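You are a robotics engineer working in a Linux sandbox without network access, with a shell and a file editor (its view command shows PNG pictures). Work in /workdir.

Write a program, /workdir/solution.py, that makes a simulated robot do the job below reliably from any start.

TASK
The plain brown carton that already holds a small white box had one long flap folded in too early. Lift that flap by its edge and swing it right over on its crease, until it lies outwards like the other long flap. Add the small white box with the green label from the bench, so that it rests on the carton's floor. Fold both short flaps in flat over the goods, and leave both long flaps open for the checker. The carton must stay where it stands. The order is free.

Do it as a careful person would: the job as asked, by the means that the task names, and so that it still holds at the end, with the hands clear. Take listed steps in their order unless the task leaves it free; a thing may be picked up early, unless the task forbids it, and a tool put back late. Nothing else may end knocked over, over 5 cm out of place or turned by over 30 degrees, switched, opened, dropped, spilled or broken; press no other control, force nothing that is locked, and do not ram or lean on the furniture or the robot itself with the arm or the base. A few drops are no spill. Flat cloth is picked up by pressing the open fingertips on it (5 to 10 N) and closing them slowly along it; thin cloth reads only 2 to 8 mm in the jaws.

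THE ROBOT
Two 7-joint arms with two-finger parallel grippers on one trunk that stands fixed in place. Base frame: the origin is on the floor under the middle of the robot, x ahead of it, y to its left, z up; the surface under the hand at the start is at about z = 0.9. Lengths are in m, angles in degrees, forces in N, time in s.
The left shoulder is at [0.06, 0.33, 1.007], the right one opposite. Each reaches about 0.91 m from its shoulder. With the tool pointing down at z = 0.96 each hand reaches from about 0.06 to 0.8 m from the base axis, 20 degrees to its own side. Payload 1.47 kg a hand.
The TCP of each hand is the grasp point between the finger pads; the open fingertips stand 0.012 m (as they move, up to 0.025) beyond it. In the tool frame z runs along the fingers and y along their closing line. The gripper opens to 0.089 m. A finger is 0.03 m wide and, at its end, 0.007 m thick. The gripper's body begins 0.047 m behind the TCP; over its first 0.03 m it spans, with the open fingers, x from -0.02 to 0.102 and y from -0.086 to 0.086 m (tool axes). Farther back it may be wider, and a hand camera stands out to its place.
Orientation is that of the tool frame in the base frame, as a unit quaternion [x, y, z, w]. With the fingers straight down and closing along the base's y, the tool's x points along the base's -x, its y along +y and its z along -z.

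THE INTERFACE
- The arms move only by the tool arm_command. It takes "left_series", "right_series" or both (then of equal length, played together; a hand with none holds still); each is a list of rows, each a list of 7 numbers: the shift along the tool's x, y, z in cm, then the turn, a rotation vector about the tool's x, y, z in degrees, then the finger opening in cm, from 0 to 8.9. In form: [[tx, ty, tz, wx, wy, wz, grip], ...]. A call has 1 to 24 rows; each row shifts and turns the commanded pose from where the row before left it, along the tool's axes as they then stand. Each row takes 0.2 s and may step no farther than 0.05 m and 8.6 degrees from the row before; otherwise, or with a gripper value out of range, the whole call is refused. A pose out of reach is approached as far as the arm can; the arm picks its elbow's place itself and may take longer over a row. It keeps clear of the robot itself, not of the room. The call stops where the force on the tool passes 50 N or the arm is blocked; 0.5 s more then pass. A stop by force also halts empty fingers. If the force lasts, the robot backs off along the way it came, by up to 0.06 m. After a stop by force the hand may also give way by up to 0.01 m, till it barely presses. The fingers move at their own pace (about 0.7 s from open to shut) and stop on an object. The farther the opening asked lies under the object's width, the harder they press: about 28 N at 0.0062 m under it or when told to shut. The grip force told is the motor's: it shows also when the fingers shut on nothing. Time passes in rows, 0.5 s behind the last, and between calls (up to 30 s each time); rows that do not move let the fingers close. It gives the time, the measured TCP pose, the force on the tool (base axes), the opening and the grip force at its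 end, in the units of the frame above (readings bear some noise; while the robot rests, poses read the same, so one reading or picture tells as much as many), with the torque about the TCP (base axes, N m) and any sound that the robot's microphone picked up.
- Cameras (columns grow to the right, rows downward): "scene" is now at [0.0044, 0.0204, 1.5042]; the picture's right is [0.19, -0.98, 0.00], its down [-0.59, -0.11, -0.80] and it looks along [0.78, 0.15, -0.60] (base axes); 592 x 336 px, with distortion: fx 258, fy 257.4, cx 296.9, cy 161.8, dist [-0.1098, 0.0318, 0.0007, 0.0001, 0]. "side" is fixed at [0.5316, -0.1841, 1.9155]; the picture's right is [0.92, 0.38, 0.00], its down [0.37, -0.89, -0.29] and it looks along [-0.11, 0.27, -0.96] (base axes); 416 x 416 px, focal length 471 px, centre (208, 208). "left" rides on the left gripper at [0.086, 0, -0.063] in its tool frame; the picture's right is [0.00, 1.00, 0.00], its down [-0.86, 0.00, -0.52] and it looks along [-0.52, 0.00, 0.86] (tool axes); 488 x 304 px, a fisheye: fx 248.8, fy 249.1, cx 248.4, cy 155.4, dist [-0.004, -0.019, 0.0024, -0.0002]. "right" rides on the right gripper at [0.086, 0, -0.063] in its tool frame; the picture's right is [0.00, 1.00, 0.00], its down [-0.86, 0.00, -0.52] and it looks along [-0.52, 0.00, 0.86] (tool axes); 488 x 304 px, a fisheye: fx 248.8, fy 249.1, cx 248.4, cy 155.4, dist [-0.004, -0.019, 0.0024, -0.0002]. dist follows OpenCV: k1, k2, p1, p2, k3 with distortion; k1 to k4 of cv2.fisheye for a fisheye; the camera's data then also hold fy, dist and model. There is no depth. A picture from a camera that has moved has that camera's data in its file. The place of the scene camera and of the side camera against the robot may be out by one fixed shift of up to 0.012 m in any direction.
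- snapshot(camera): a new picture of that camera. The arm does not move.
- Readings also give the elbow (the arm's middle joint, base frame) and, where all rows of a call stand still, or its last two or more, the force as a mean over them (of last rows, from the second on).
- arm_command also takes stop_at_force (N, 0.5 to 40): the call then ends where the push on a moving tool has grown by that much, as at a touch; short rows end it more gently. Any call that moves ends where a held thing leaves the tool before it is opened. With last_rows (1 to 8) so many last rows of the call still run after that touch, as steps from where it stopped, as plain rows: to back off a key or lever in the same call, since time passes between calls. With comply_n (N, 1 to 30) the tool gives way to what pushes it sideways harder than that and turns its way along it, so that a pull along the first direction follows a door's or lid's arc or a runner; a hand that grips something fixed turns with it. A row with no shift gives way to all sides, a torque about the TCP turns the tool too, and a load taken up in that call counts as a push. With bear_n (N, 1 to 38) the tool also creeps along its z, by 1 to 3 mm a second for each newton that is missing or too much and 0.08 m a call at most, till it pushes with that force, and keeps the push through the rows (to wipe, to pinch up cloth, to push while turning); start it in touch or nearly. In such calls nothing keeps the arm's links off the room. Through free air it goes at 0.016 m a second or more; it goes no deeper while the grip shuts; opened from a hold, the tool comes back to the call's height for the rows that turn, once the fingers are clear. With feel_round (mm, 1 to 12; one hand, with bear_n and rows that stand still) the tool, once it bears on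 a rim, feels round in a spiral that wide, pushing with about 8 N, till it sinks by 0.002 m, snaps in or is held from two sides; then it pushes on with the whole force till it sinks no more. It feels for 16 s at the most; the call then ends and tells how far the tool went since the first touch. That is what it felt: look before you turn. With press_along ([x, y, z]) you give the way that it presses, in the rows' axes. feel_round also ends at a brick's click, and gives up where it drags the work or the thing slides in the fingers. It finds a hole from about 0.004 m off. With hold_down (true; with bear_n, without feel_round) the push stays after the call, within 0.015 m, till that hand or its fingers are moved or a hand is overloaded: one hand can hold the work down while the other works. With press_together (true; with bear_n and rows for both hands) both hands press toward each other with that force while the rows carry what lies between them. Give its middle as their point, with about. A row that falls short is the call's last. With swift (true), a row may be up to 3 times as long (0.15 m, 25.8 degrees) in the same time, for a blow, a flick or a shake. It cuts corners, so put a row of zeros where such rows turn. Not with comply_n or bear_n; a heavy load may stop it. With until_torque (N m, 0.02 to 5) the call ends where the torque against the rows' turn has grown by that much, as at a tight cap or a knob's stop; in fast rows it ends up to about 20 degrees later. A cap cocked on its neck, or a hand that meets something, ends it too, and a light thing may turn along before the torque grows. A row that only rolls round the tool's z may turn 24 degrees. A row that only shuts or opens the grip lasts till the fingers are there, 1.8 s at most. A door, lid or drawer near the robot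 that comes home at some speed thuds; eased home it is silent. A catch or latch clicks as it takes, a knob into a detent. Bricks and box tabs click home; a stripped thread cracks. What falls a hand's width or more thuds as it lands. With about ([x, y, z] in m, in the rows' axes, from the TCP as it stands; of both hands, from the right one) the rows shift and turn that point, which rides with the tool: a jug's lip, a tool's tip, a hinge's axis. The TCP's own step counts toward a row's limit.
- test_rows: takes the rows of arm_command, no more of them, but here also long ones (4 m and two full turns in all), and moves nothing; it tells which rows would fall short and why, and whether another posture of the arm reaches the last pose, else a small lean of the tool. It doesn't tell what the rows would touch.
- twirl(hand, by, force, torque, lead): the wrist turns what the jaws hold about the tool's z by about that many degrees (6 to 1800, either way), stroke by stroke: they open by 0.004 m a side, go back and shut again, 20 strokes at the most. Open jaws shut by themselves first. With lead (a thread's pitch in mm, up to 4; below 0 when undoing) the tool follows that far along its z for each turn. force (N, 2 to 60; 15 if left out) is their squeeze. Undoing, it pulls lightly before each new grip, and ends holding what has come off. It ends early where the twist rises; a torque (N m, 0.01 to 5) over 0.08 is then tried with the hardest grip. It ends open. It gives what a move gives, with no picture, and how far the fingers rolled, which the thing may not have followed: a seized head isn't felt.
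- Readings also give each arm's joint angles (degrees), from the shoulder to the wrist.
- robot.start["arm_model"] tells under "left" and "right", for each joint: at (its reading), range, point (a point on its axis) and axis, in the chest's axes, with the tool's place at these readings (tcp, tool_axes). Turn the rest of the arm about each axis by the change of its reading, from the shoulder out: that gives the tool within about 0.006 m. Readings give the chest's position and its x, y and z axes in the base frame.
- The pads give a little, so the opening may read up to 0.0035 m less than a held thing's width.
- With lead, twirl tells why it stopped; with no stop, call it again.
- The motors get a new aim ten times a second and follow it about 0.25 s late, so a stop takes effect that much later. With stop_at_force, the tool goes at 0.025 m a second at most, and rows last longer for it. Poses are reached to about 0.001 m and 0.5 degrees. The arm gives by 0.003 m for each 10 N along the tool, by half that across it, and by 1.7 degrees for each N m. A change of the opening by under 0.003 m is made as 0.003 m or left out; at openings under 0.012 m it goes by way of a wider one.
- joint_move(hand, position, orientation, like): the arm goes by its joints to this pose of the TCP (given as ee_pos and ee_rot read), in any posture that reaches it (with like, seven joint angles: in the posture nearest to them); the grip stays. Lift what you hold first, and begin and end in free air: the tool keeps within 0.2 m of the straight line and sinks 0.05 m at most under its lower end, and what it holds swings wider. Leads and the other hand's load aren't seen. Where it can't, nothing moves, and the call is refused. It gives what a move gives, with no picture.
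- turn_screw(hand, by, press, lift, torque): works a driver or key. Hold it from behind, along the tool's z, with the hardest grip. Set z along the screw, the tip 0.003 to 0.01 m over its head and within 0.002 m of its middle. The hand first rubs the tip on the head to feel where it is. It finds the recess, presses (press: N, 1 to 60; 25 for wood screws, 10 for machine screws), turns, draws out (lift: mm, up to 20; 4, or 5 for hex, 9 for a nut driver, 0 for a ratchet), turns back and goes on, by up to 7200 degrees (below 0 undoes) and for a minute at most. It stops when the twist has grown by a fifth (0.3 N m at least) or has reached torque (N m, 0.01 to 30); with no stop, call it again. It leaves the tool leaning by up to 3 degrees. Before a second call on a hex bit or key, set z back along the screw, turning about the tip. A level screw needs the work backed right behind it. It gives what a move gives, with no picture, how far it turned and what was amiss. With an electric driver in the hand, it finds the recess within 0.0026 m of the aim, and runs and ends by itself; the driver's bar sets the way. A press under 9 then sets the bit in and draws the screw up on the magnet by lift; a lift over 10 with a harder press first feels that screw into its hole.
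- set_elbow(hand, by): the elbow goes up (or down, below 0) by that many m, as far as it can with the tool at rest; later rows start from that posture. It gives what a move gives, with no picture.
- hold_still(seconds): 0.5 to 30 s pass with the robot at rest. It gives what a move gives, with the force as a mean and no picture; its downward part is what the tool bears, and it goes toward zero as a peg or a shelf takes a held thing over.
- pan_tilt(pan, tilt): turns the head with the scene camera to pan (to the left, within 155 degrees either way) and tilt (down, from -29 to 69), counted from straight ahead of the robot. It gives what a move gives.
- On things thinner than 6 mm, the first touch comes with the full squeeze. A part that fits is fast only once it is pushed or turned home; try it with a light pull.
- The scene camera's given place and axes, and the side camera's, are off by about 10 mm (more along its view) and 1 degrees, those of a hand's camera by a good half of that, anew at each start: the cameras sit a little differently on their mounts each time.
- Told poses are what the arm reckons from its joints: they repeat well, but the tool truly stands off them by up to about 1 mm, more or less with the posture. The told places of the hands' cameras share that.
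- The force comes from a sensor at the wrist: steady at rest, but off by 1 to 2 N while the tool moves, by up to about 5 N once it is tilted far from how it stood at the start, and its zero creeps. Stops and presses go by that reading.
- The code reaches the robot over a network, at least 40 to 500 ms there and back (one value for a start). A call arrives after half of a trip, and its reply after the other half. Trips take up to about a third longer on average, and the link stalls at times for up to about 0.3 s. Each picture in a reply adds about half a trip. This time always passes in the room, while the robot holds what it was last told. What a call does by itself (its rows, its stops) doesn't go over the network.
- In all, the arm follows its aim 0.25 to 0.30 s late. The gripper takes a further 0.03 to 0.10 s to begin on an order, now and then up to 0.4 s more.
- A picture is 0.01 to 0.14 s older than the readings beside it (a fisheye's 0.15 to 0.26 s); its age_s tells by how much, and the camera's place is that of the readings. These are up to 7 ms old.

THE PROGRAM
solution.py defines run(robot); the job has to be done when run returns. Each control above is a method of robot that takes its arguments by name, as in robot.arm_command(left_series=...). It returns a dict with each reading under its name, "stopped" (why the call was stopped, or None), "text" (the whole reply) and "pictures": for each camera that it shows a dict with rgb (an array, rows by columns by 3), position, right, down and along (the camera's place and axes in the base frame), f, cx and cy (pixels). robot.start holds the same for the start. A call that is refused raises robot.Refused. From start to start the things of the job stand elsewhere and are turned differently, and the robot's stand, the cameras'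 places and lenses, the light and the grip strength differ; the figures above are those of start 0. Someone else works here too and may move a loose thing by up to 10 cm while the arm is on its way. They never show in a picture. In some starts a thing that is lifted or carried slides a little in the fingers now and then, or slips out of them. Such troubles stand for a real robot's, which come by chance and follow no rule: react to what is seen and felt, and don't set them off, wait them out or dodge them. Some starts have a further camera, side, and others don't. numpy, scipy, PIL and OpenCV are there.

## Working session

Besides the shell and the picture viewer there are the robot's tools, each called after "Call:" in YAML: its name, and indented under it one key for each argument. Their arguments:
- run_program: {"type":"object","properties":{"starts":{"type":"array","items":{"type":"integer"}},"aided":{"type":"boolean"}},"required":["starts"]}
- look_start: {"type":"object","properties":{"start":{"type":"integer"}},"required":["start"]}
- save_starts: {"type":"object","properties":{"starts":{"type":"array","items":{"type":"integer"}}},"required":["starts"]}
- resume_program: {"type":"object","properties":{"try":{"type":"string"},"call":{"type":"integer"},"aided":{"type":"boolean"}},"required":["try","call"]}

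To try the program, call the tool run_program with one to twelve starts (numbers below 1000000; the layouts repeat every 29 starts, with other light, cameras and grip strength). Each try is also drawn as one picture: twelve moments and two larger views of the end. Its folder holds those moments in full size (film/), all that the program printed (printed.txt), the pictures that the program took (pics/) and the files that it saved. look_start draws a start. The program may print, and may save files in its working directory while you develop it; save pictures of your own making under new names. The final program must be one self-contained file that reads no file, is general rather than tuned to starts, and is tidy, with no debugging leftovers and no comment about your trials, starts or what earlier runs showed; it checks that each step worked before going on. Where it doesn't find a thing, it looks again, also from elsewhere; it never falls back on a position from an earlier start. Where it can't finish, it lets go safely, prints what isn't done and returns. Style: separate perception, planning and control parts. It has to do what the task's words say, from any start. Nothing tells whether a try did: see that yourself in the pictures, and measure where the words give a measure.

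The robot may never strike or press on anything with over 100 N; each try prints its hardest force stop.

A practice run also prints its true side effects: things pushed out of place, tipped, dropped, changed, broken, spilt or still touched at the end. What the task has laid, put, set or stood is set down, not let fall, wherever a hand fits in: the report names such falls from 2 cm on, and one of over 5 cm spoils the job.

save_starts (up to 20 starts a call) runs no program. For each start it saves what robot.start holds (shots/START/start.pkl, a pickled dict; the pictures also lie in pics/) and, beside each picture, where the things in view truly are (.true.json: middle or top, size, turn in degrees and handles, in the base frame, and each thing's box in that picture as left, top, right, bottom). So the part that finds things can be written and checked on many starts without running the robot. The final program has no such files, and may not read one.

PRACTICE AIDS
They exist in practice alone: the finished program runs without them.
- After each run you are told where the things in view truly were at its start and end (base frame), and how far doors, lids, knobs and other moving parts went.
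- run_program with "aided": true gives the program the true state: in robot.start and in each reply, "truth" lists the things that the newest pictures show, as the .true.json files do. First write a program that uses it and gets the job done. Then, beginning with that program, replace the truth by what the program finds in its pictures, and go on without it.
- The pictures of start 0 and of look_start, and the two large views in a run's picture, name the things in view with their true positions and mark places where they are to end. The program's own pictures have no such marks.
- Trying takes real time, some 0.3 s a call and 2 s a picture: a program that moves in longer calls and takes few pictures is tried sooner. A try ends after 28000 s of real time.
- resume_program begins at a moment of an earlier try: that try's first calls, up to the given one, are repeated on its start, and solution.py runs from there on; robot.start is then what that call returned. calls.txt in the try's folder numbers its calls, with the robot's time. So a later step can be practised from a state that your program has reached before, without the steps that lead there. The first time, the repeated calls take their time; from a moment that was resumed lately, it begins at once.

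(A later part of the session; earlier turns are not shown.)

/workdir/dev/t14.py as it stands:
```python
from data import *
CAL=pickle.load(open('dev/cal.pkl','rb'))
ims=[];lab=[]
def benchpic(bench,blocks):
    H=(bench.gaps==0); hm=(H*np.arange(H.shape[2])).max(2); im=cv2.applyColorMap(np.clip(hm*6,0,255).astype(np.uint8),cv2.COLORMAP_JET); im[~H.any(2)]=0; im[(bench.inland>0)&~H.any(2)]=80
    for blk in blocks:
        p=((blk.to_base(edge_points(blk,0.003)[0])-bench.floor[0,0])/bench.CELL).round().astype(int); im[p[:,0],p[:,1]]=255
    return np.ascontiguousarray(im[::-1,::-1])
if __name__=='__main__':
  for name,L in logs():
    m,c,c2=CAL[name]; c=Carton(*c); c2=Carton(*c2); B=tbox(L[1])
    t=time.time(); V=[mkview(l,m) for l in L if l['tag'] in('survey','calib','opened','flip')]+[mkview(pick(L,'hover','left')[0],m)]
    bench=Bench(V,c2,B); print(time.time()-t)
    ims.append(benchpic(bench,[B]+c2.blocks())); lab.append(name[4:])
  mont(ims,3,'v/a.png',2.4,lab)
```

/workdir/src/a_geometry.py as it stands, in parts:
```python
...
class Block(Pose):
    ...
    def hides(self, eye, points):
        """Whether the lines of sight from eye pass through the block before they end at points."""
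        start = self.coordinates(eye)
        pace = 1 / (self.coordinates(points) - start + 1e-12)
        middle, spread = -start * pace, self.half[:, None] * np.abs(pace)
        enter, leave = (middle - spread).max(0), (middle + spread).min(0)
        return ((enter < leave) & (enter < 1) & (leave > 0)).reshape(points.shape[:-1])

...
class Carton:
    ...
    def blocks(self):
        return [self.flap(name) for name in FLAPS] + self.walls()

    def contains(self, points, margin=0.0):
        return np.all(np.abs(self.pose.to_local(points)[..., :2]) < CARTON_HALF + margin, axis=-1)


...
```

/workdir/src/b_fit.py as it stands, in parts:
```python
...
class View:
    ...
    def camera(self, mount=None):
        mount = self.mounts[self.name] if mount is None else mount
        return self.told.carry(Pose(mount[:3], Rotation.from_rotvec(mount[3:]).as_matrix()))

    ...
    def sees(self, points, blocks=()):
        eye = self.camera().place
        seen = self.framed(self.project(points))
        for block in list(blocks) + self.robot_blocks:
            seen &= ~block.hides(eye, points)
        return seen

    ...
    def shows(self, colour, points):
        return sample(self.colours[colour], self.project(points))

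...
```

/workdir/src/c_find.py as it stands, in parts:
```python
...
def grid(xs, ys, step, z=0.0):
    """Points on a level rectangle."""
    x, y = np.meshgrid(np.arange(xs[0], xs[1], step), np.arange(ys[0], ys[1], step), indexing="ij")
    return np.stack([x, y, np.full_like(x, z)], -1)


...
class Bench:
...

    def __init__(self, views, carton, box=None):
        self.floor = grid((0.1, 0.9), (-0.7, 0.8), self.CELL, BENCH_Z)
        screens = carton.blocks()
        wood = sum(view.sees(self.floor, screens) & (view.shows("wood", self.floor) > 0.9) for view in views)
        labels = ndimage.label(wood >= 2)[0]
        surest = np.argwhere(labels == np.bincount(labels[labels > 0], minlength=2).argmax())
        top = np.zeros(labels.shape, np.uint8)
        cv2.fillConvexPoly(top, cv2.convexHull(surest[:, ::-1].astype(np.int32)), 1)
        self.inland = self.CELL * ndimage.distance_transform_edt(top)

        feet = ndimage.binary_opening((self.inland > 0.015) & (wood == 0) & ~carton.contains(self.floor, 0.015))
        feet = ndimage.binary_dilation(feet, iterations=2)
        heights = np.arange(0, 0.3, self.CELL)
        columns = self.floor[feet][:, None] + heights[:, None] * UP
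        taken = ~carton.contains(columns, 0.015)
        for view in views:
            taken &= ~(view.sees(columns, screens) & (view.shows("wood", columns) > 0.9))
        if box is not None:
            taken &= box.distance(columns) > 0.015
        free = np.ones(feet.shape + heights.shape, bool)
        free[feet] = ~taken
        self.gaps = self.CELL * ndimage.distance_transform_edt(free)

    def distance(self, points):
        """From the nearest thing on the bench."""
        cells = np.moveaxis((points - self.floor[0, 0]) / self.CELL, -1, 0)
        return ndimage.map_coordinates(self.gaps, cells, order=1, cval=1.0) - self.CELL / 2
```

View /workdir/v/a.png

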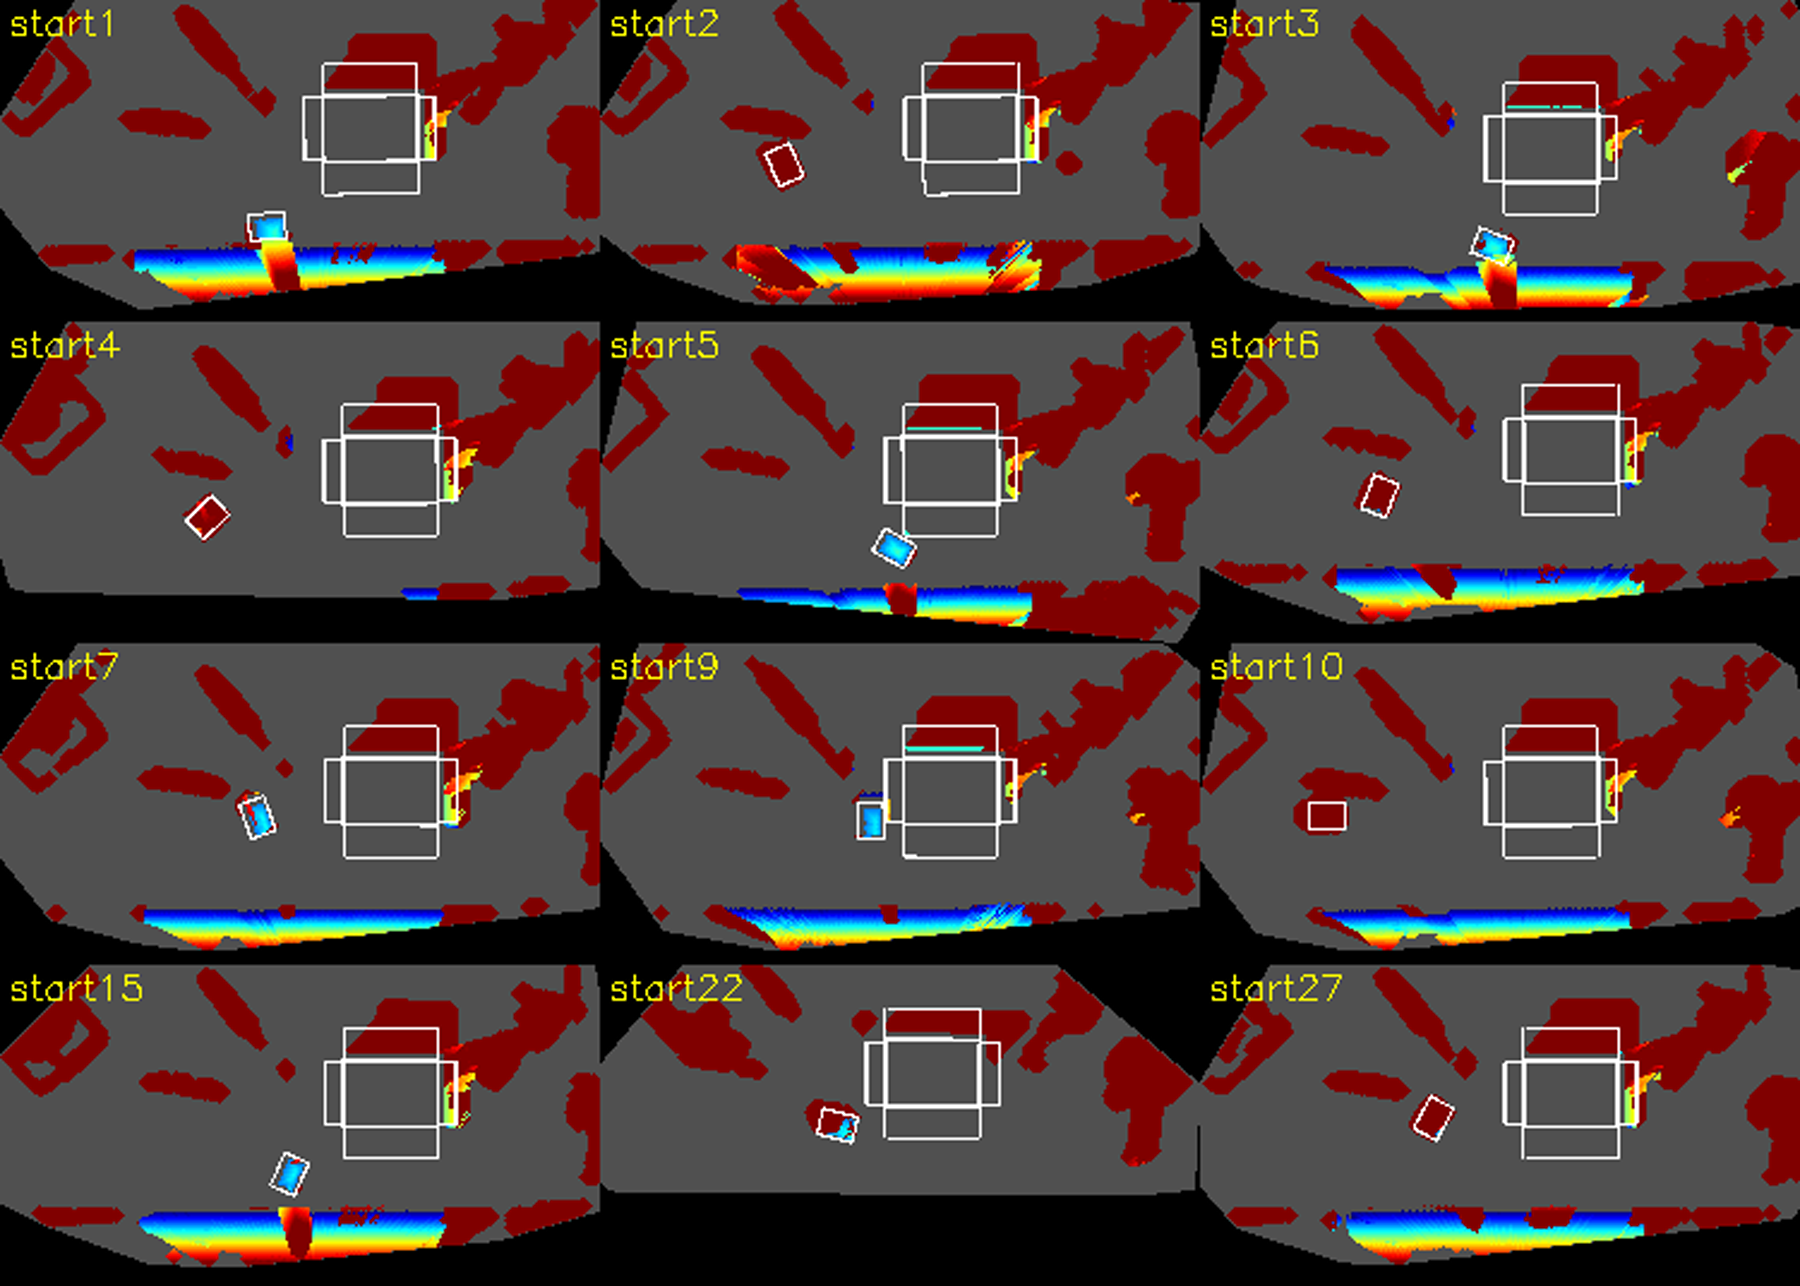

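```bash
cd /workdir; python3 - <<'E'
s=open('src/c_find.py').read()
i=s.index('    def __init__(self, views, carton, box=None):'); j=s.index('    def distance(self, points):\n        """From the nearest')
s=s[:i]+'''    def __init__(self, views, carton, box=None):
        self.floor = grid((0.1, 0.9), (-0.7, 0.8), self.CELL, BENCH_Z)
        screens = carton.blocks()
        seen = np.array([view.sees(self.floor, screens) for view in views])
        wood = np.sum(seen & [view.shows("wood", self.floor) > 0.9 for view in views], axis=0)
        labels = ndimage.label(ndimage.binary_opening((wood >= 2) & (wood >= 0.7 * seen.sum(0)), iterations=3))[0]
        surest = np.argwhere(labels == np.bincount(labels[labels > 0], minlength=2).argmax())
        top = np.zeros(labels.shape, np.uint8)
        cv2.fillConvexPoly(top, cv2.convexHull(surest[:, ::-1].astype(np.int32)), 1)
        self.inland = self.CELL * ndimage.distance_transform_edt(top)

        feet = (self.inland > 0.015) & (wood == 0) & seen.any(0) & ~carton.contains(self.floor, 0.015)
        feet = ndimage.binary_dilation(ndimage.binary_opening(feet), iterations=2)
        taken = np.repeat(feet[..., None], 45, axis=2)
        points = self.floor[0, 0] + self.CELL * np.argwhere(taken)
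        left = np.flatnonzero(~carton.contains(points, 0.015) & (box is None or box.distance(points) > 0.015))
        for view in views:
            clear = view.shows("wood", points[left]) > 0.9
            if box is not None:
                eye = view.camera().place
                clear |= (box.hides(eye, eye + 9 * (points[left] - eye)) & ~box.hides(eye, points[left])
                          & (view.shows("white", points[left]) > 0.1))
            clear[clear] = view.sees(points[left[clear]], screens)
            left = left[~clear]
        taken[taken] = np.isin(np.arange(len(points)), left)
        labels = ndimage.label(taken)[0]
        self.gaps = self.CELL * ndimage.distance_transform_edt(~(taken & np.isin(labels, labels[..., :3])))

'''+s[j:]
open('src/c_find.py','w').write(s)
E
timeout 300 python3 dev/t14.py
```

```text
0.8791553974151611
0.7639782428741455
0.7180118560791016
0.7086989879608154
0.7329633235931396
0.9897377490997314
0.9966251850128174
0.6894416809082031
1.0566353797912598
1.0292901992797852
0.9231069087982178
0.9140543937683105
```

View /workdir/v/a.png

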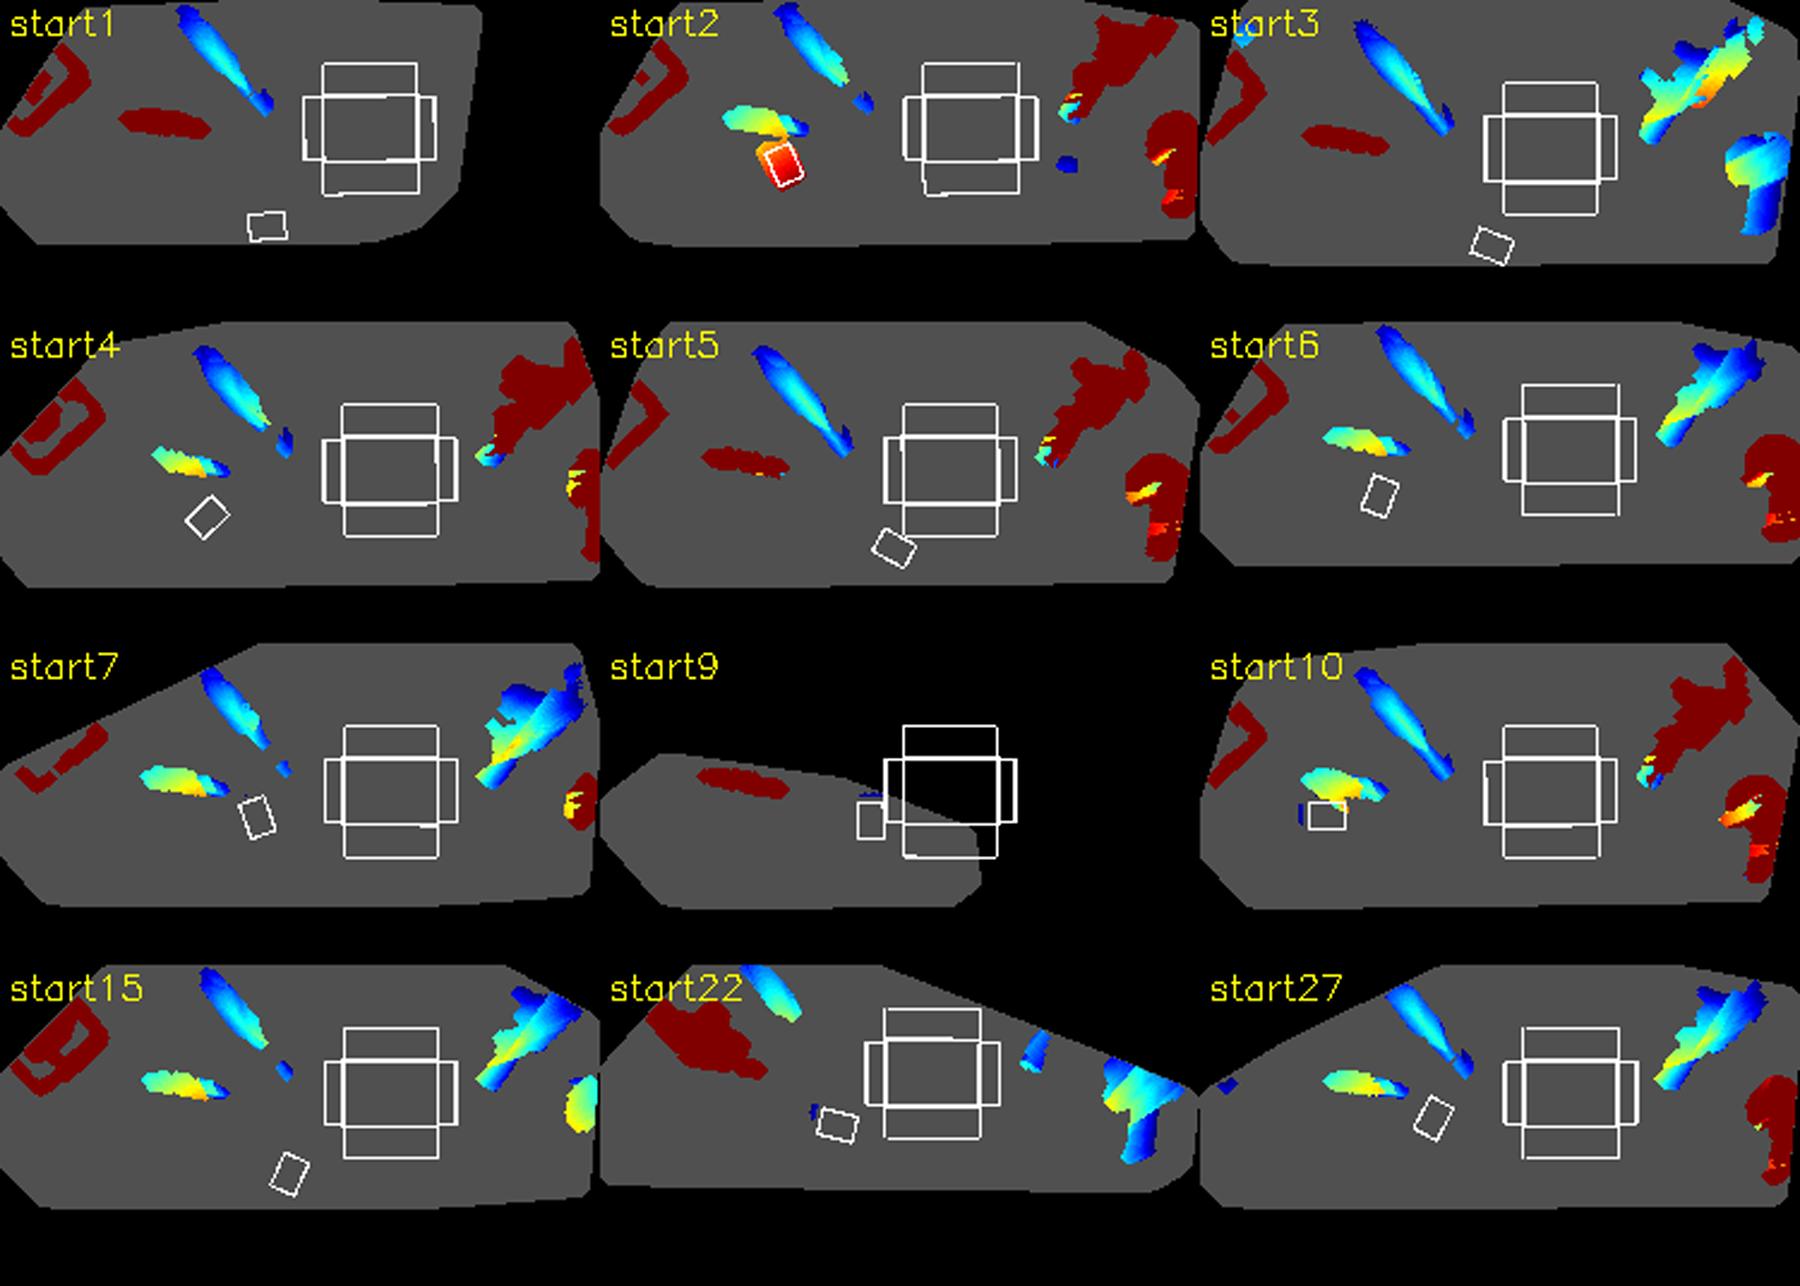

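```bash
cd /workdir; python3 - <<'E'
s=open('src/c_find.py').read()
s=s.replace('''        labels = ndimage.label(ndimage.binary_opening((wood >= 2) & (wood >= 0.7 * seen.sum(0)), iterations=3))[0]
        surest = np.argwhere(labels == np.bincount(labels[labels > 0], minlength=2).argmax())
        top = np.zeros(labels.shape, np.uint8)
''','''        labels = ndimage.label(ndimage.binary_opening((wood >= 2) & (wood >= 0.7 * seen.sum(0)), iterations=3))[0]
        surest = np.argwhere((labels > 0) & (np.bincount(labels.ravel())[labels] > 300))
        top = np.zeros(labels.shape, np.uint8)
''')
s=s.replace('''        labels = ndimage.label(taken)[0]
        self.gaps = self.CELL * ndimage.distance_transform_edt(~(taken & np.isin(labels, labels[..., :3])))
''','''        borne = ndimage.maximum_filter1d(taken, 7, axis=2, mode="constant", cval=True, origin=3)
        self.gaps = self.CELL * ndimage.distance_transform_edt(~(taken & np.logical_and.accumulate(borne, axis=2)))
''')
open('src/c_find.py','w').write(s)
E
timeout 300 python3 dev/t14.py >/dev/null
```

```text
(no output)
```

View /workdir/v/a.png

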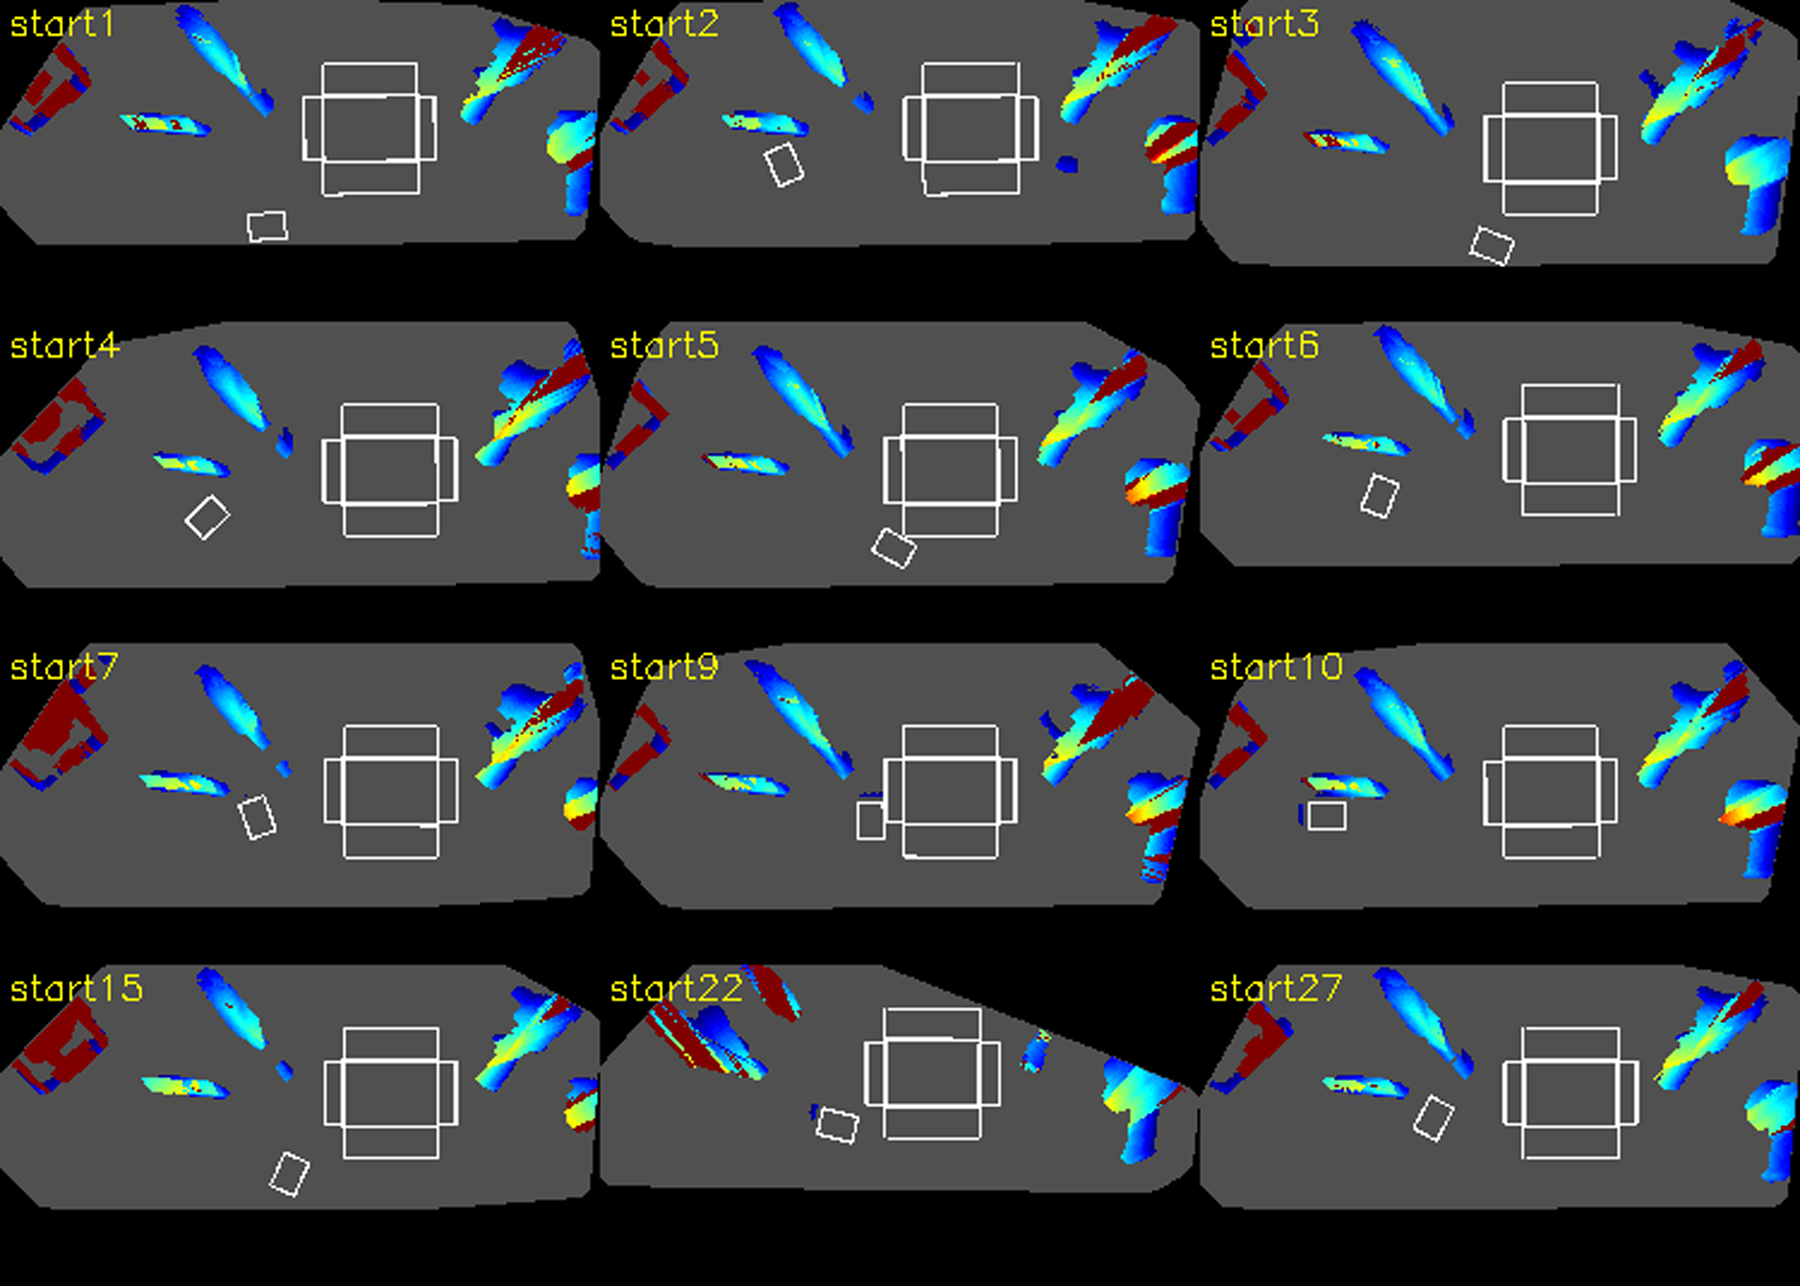

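```bash
cd /workdir; python3 - <<'E'
s=open('src/c_find.py').read()
s=s.replace('''        feet = (self.inland > 0.015) & (wood == 0) & seen.any(0) & ~carton.contains(self.floor, 0.015)
''','''        behind_edge = np.logical_or.accumulate(self.inland > 0.015, axis=0)
        feet = behind_edge & (wood == 0) & seen.any(0) & ~carton.contains(self.floor, 0.015)
''')
open('src/c_find.py','w').write(s)
E
timeout 400 python3 -u dev/t13.py
```

```text
006_start1 1.4 0.6 2.5 ('right', 'lean 0 roll 0 held [0.    0.    0.019] open 0.089 cost 0.0', 'relay', None)
     spot 1.8 [0.    0.051 0.029] 61 path (41, np.float64(1.074), np.float64(0.335)) 0.7s
      back ('right', array([ 0.71,  0.01, -0.71]), -179, array([-0.021,  0.   ,  0.121]))
      left ('right', array([ 0.34,  0.  , -0.94]), -179, array([-0.008,  0.189,  0.184]))
      right ('right', array([ 0.,  0., -1.]), -179, array([-0.   , -0.187,  0.185]))
006_start2 1.3 0.4 4.3 ('left', 'lean 24 roll 0 held [-0.01   0.     0.017] open 0.089 cost 2.0', 'relay', None)
     spot 2.5 [0.006 0.054 0.029] -142 path (32, np.float64(1.074), np.float64(0.393)) 0.4s
      back ('right', array([ 0.71,  0.01, -0.71]), -179, array([-0.021,  0.   ,  0.12 ]))
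      left ('right', array([ 0.34,  0.  , -0.94]), -179, array([-0.008,  0.188,  0.184]))
      right ('right', array([ 0.,  0., -1.]), -179, array([ 0.   , -0.189,  0.185]))
006_start3 0.9 0.5 10.0 ('left', 'lean 24 roll 0 held [-0.01   0.     0.017] open 0.089 cost 2.0', 'relay', None)
     spot 2.5 [0.006 0.054 0.029] -142 path (29, np.float64(1.074), np.float64(0.284)) 0.5s
      back ('right', array([ 0.71,  0.  , -0.71]), -180, array([-0.021, -0.   ,  0.121]))
      left ('left', array([ 0.,  0., -1.]), -180, array([-0.   ,  0.188,  0.185]))
      right ('right', array([ 0.,  0., -1.]), -180, array([ 0.   , -0.188,  0.185]))
006_start4 1.3 0.6 9.0 ('left', 'lean 12 roll 0 held [-0.017 -0.     0.016] open 0.089 cost 2.5', 'relay', None)
     spot 2.2 [-0.003  0.054  0.029] 128 path (30, np.float64(1.074), np.float64(0.343)) 0.5s
      back ('right', array([ 0.71,  0.  , -0.71]), -180, array([-0.021, -0.   ,  0.12 ]))
      left ('right', array([ 0.,  0., -1.]), -180, array([-0.   ,  0.189,  0.185]))
      right ('right', array([ 0.,  0., -1.]), -180, array([ 0.   , -0.188,  0.185]))
006_start5 1.3 0.6 15.6 ('left', 'lean 12 roll 0 held [ 0.018 -0.     0.031] open 0.089 cost 6.0', 'relay', None)
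     spot 5.5 [0.006 0.06  0.029] -150 path (26, np.float64(1.086), np.float64(0.339)) 0.6s
      back ('right', array([ 0.71,  0.  , -0.71]), -180, array([-0.021, -0.   ,  0.121]))
      left ('left', array([ 0.,  0., -1.]), -180, array([0.   , 0.187, 0.185]))
      right ('right', array([ 0.,  0., -1.]), -180, array([-0.   , -0.188,  0.185]))
006_start6 1.4 0.7 6.1 ('left', 'lean 24 roll 0 held [-0.01   0.     0.017] open 0.089 cost 2.0', 'relay', None)
     spot 2.5 [0.006 0.054 0.029] -142 path (33, np.float64(1.074), np.float64(0.392)) 0.5s
      back ('right', array([ 0.71,  0.  , -0.71]), -180, array([-0.021,  0.   ,  0.12 ]))
      left ('right', array([ 0.34,  0.  , -0.94]), -180, array([-0.008,  0.188,  0.184]))
      right ('right', array([ 0.,  0., -1.]), -180, array([-0.   , -0.188,  0.185]))
006_start7 1.3 0.6 3.1 ('right', 'lean 0 roll 0 held [0.    0.    0.019] open 0.089 cost 0.0', 'relay', None)
     spot 2.3 [0.    0.054 0.029] 120 path (18, np.float64(1.134), np.float64(0.465)) 0.4s
      back ('right', array([ 0.71, -0.  , -0.71]), 180, array([-0.021,  0.   ,  0.12 ]))
      left ('right', array([ 0.,  0., -1.]), 180, array([-0.   ,  0.188,  0.185]))
      right ('right', array([ 0.,  0., -1.]), 180, array([ 0.   , -0.188,  0.185]))
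006_start9 1.3 0.6 8.6 ('left', 'lean 24 roll 11 held [-0.01  -0.001  0.008] open 0.089 cost 4.0', 'relay', array([-0.05,  0.07,  0.  ]))
      back ('right', array([ 0.71, -0.  , -0.71]), 180, array([-0.021,  0.   ,  0.12 ]))
      left ('left', array([ 0.,  0., -1.]), 180, array([0.   , 0.188, 0.185]))
      right ('right', array([ 0.,  0., -1.]), 180, array([ 0.   , -0.187,  0.185]))
006_start10 1.3 0.6 8.2 ('left', 'lean 0 roll 24 held [ 0.    -0.002  0.016] open 0.089 cost 8.0', 'relay', array([-0.08, -0.05,  0.  ]))
      back ('right', array([ 0.71,  0.  , -0.71]), -180, array([-0.021, -0.   ,  0.121]))
      left ('left', array([ 0.,  0., -1.]), -180, array([-0.   ,  0.188,  0.185]))
      right ('right', array([ 0.,  0., -1.]), -180, array([ 0.   , -0.188,  0.185]))
006_start15 1.5 0.7 3.3 ('right', 'lean 0 roll 0 held [0.    0.    0.019] open 0.089 cost 0.0', 'relay', None)
     spot 2.3 [0.    0.054 0.029] 60 path (21, np.float64(1.074), np.float64(0.377)) 0.4s
      back ('right', array([ 0.71, -0.  , -0.71]), 180, array([-0.021, -0.   ,  0.12 ]))
      left ('right', array([ 0.34, -0.  , -0.94]), 180, array([-0.008,  0.188,  0.184]))
      right ('right', array([ 0.,  0., -1.]), 180, array([-0.   , -0.188,  0.185]))
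006_start22 1.6 0.7 16.6 ('right', 'lean 12 roll 0 held [-0.005 -0.     0.026] open 0.089 cost 3.0', 'relay', None)
     spot 5.1 [-0.006  0.054  0.029] -143 path (21, np.float64(1.086), np.float64(0.442)) 0.3s
      back ('right', array([ 0.71, -0.  , -0.71]), 180, array([-0.021, -0.   ,  0.12 ]))
      left ('left', array([ 0.34, -0.  , -0.94]), 180, array([-0.008,  0.189,  0.184]))
      right ('right', array([ 0.34, -0.  , -0.94]), 180, array([-0.008, -0.191,  0.184]))
006_start27 1.4 0.7 4.1 ('left', 'lean 24 roll 0 held [-0.01   0.     0.017] open 0.089 cost 2.0', 'relay', None)
     spot 2.5 [0.006 0.054 0.029] -143 path (28, np.float64(1.074), np.float64(0.392)) 0.5s
      back ('right', array([ 0.71, -0.  , -0.71]), 180, array([-0.021, -0.   ,  0.12 ]))
      left ('right', array([ 0.34, -0.  , -0.94]), 180, array([-0.008,  0.189,  0.184]))
      right ('right', array([ 0.,  0., -1.]), 180, array([ 0.   , -0.189,  0.185]))
```

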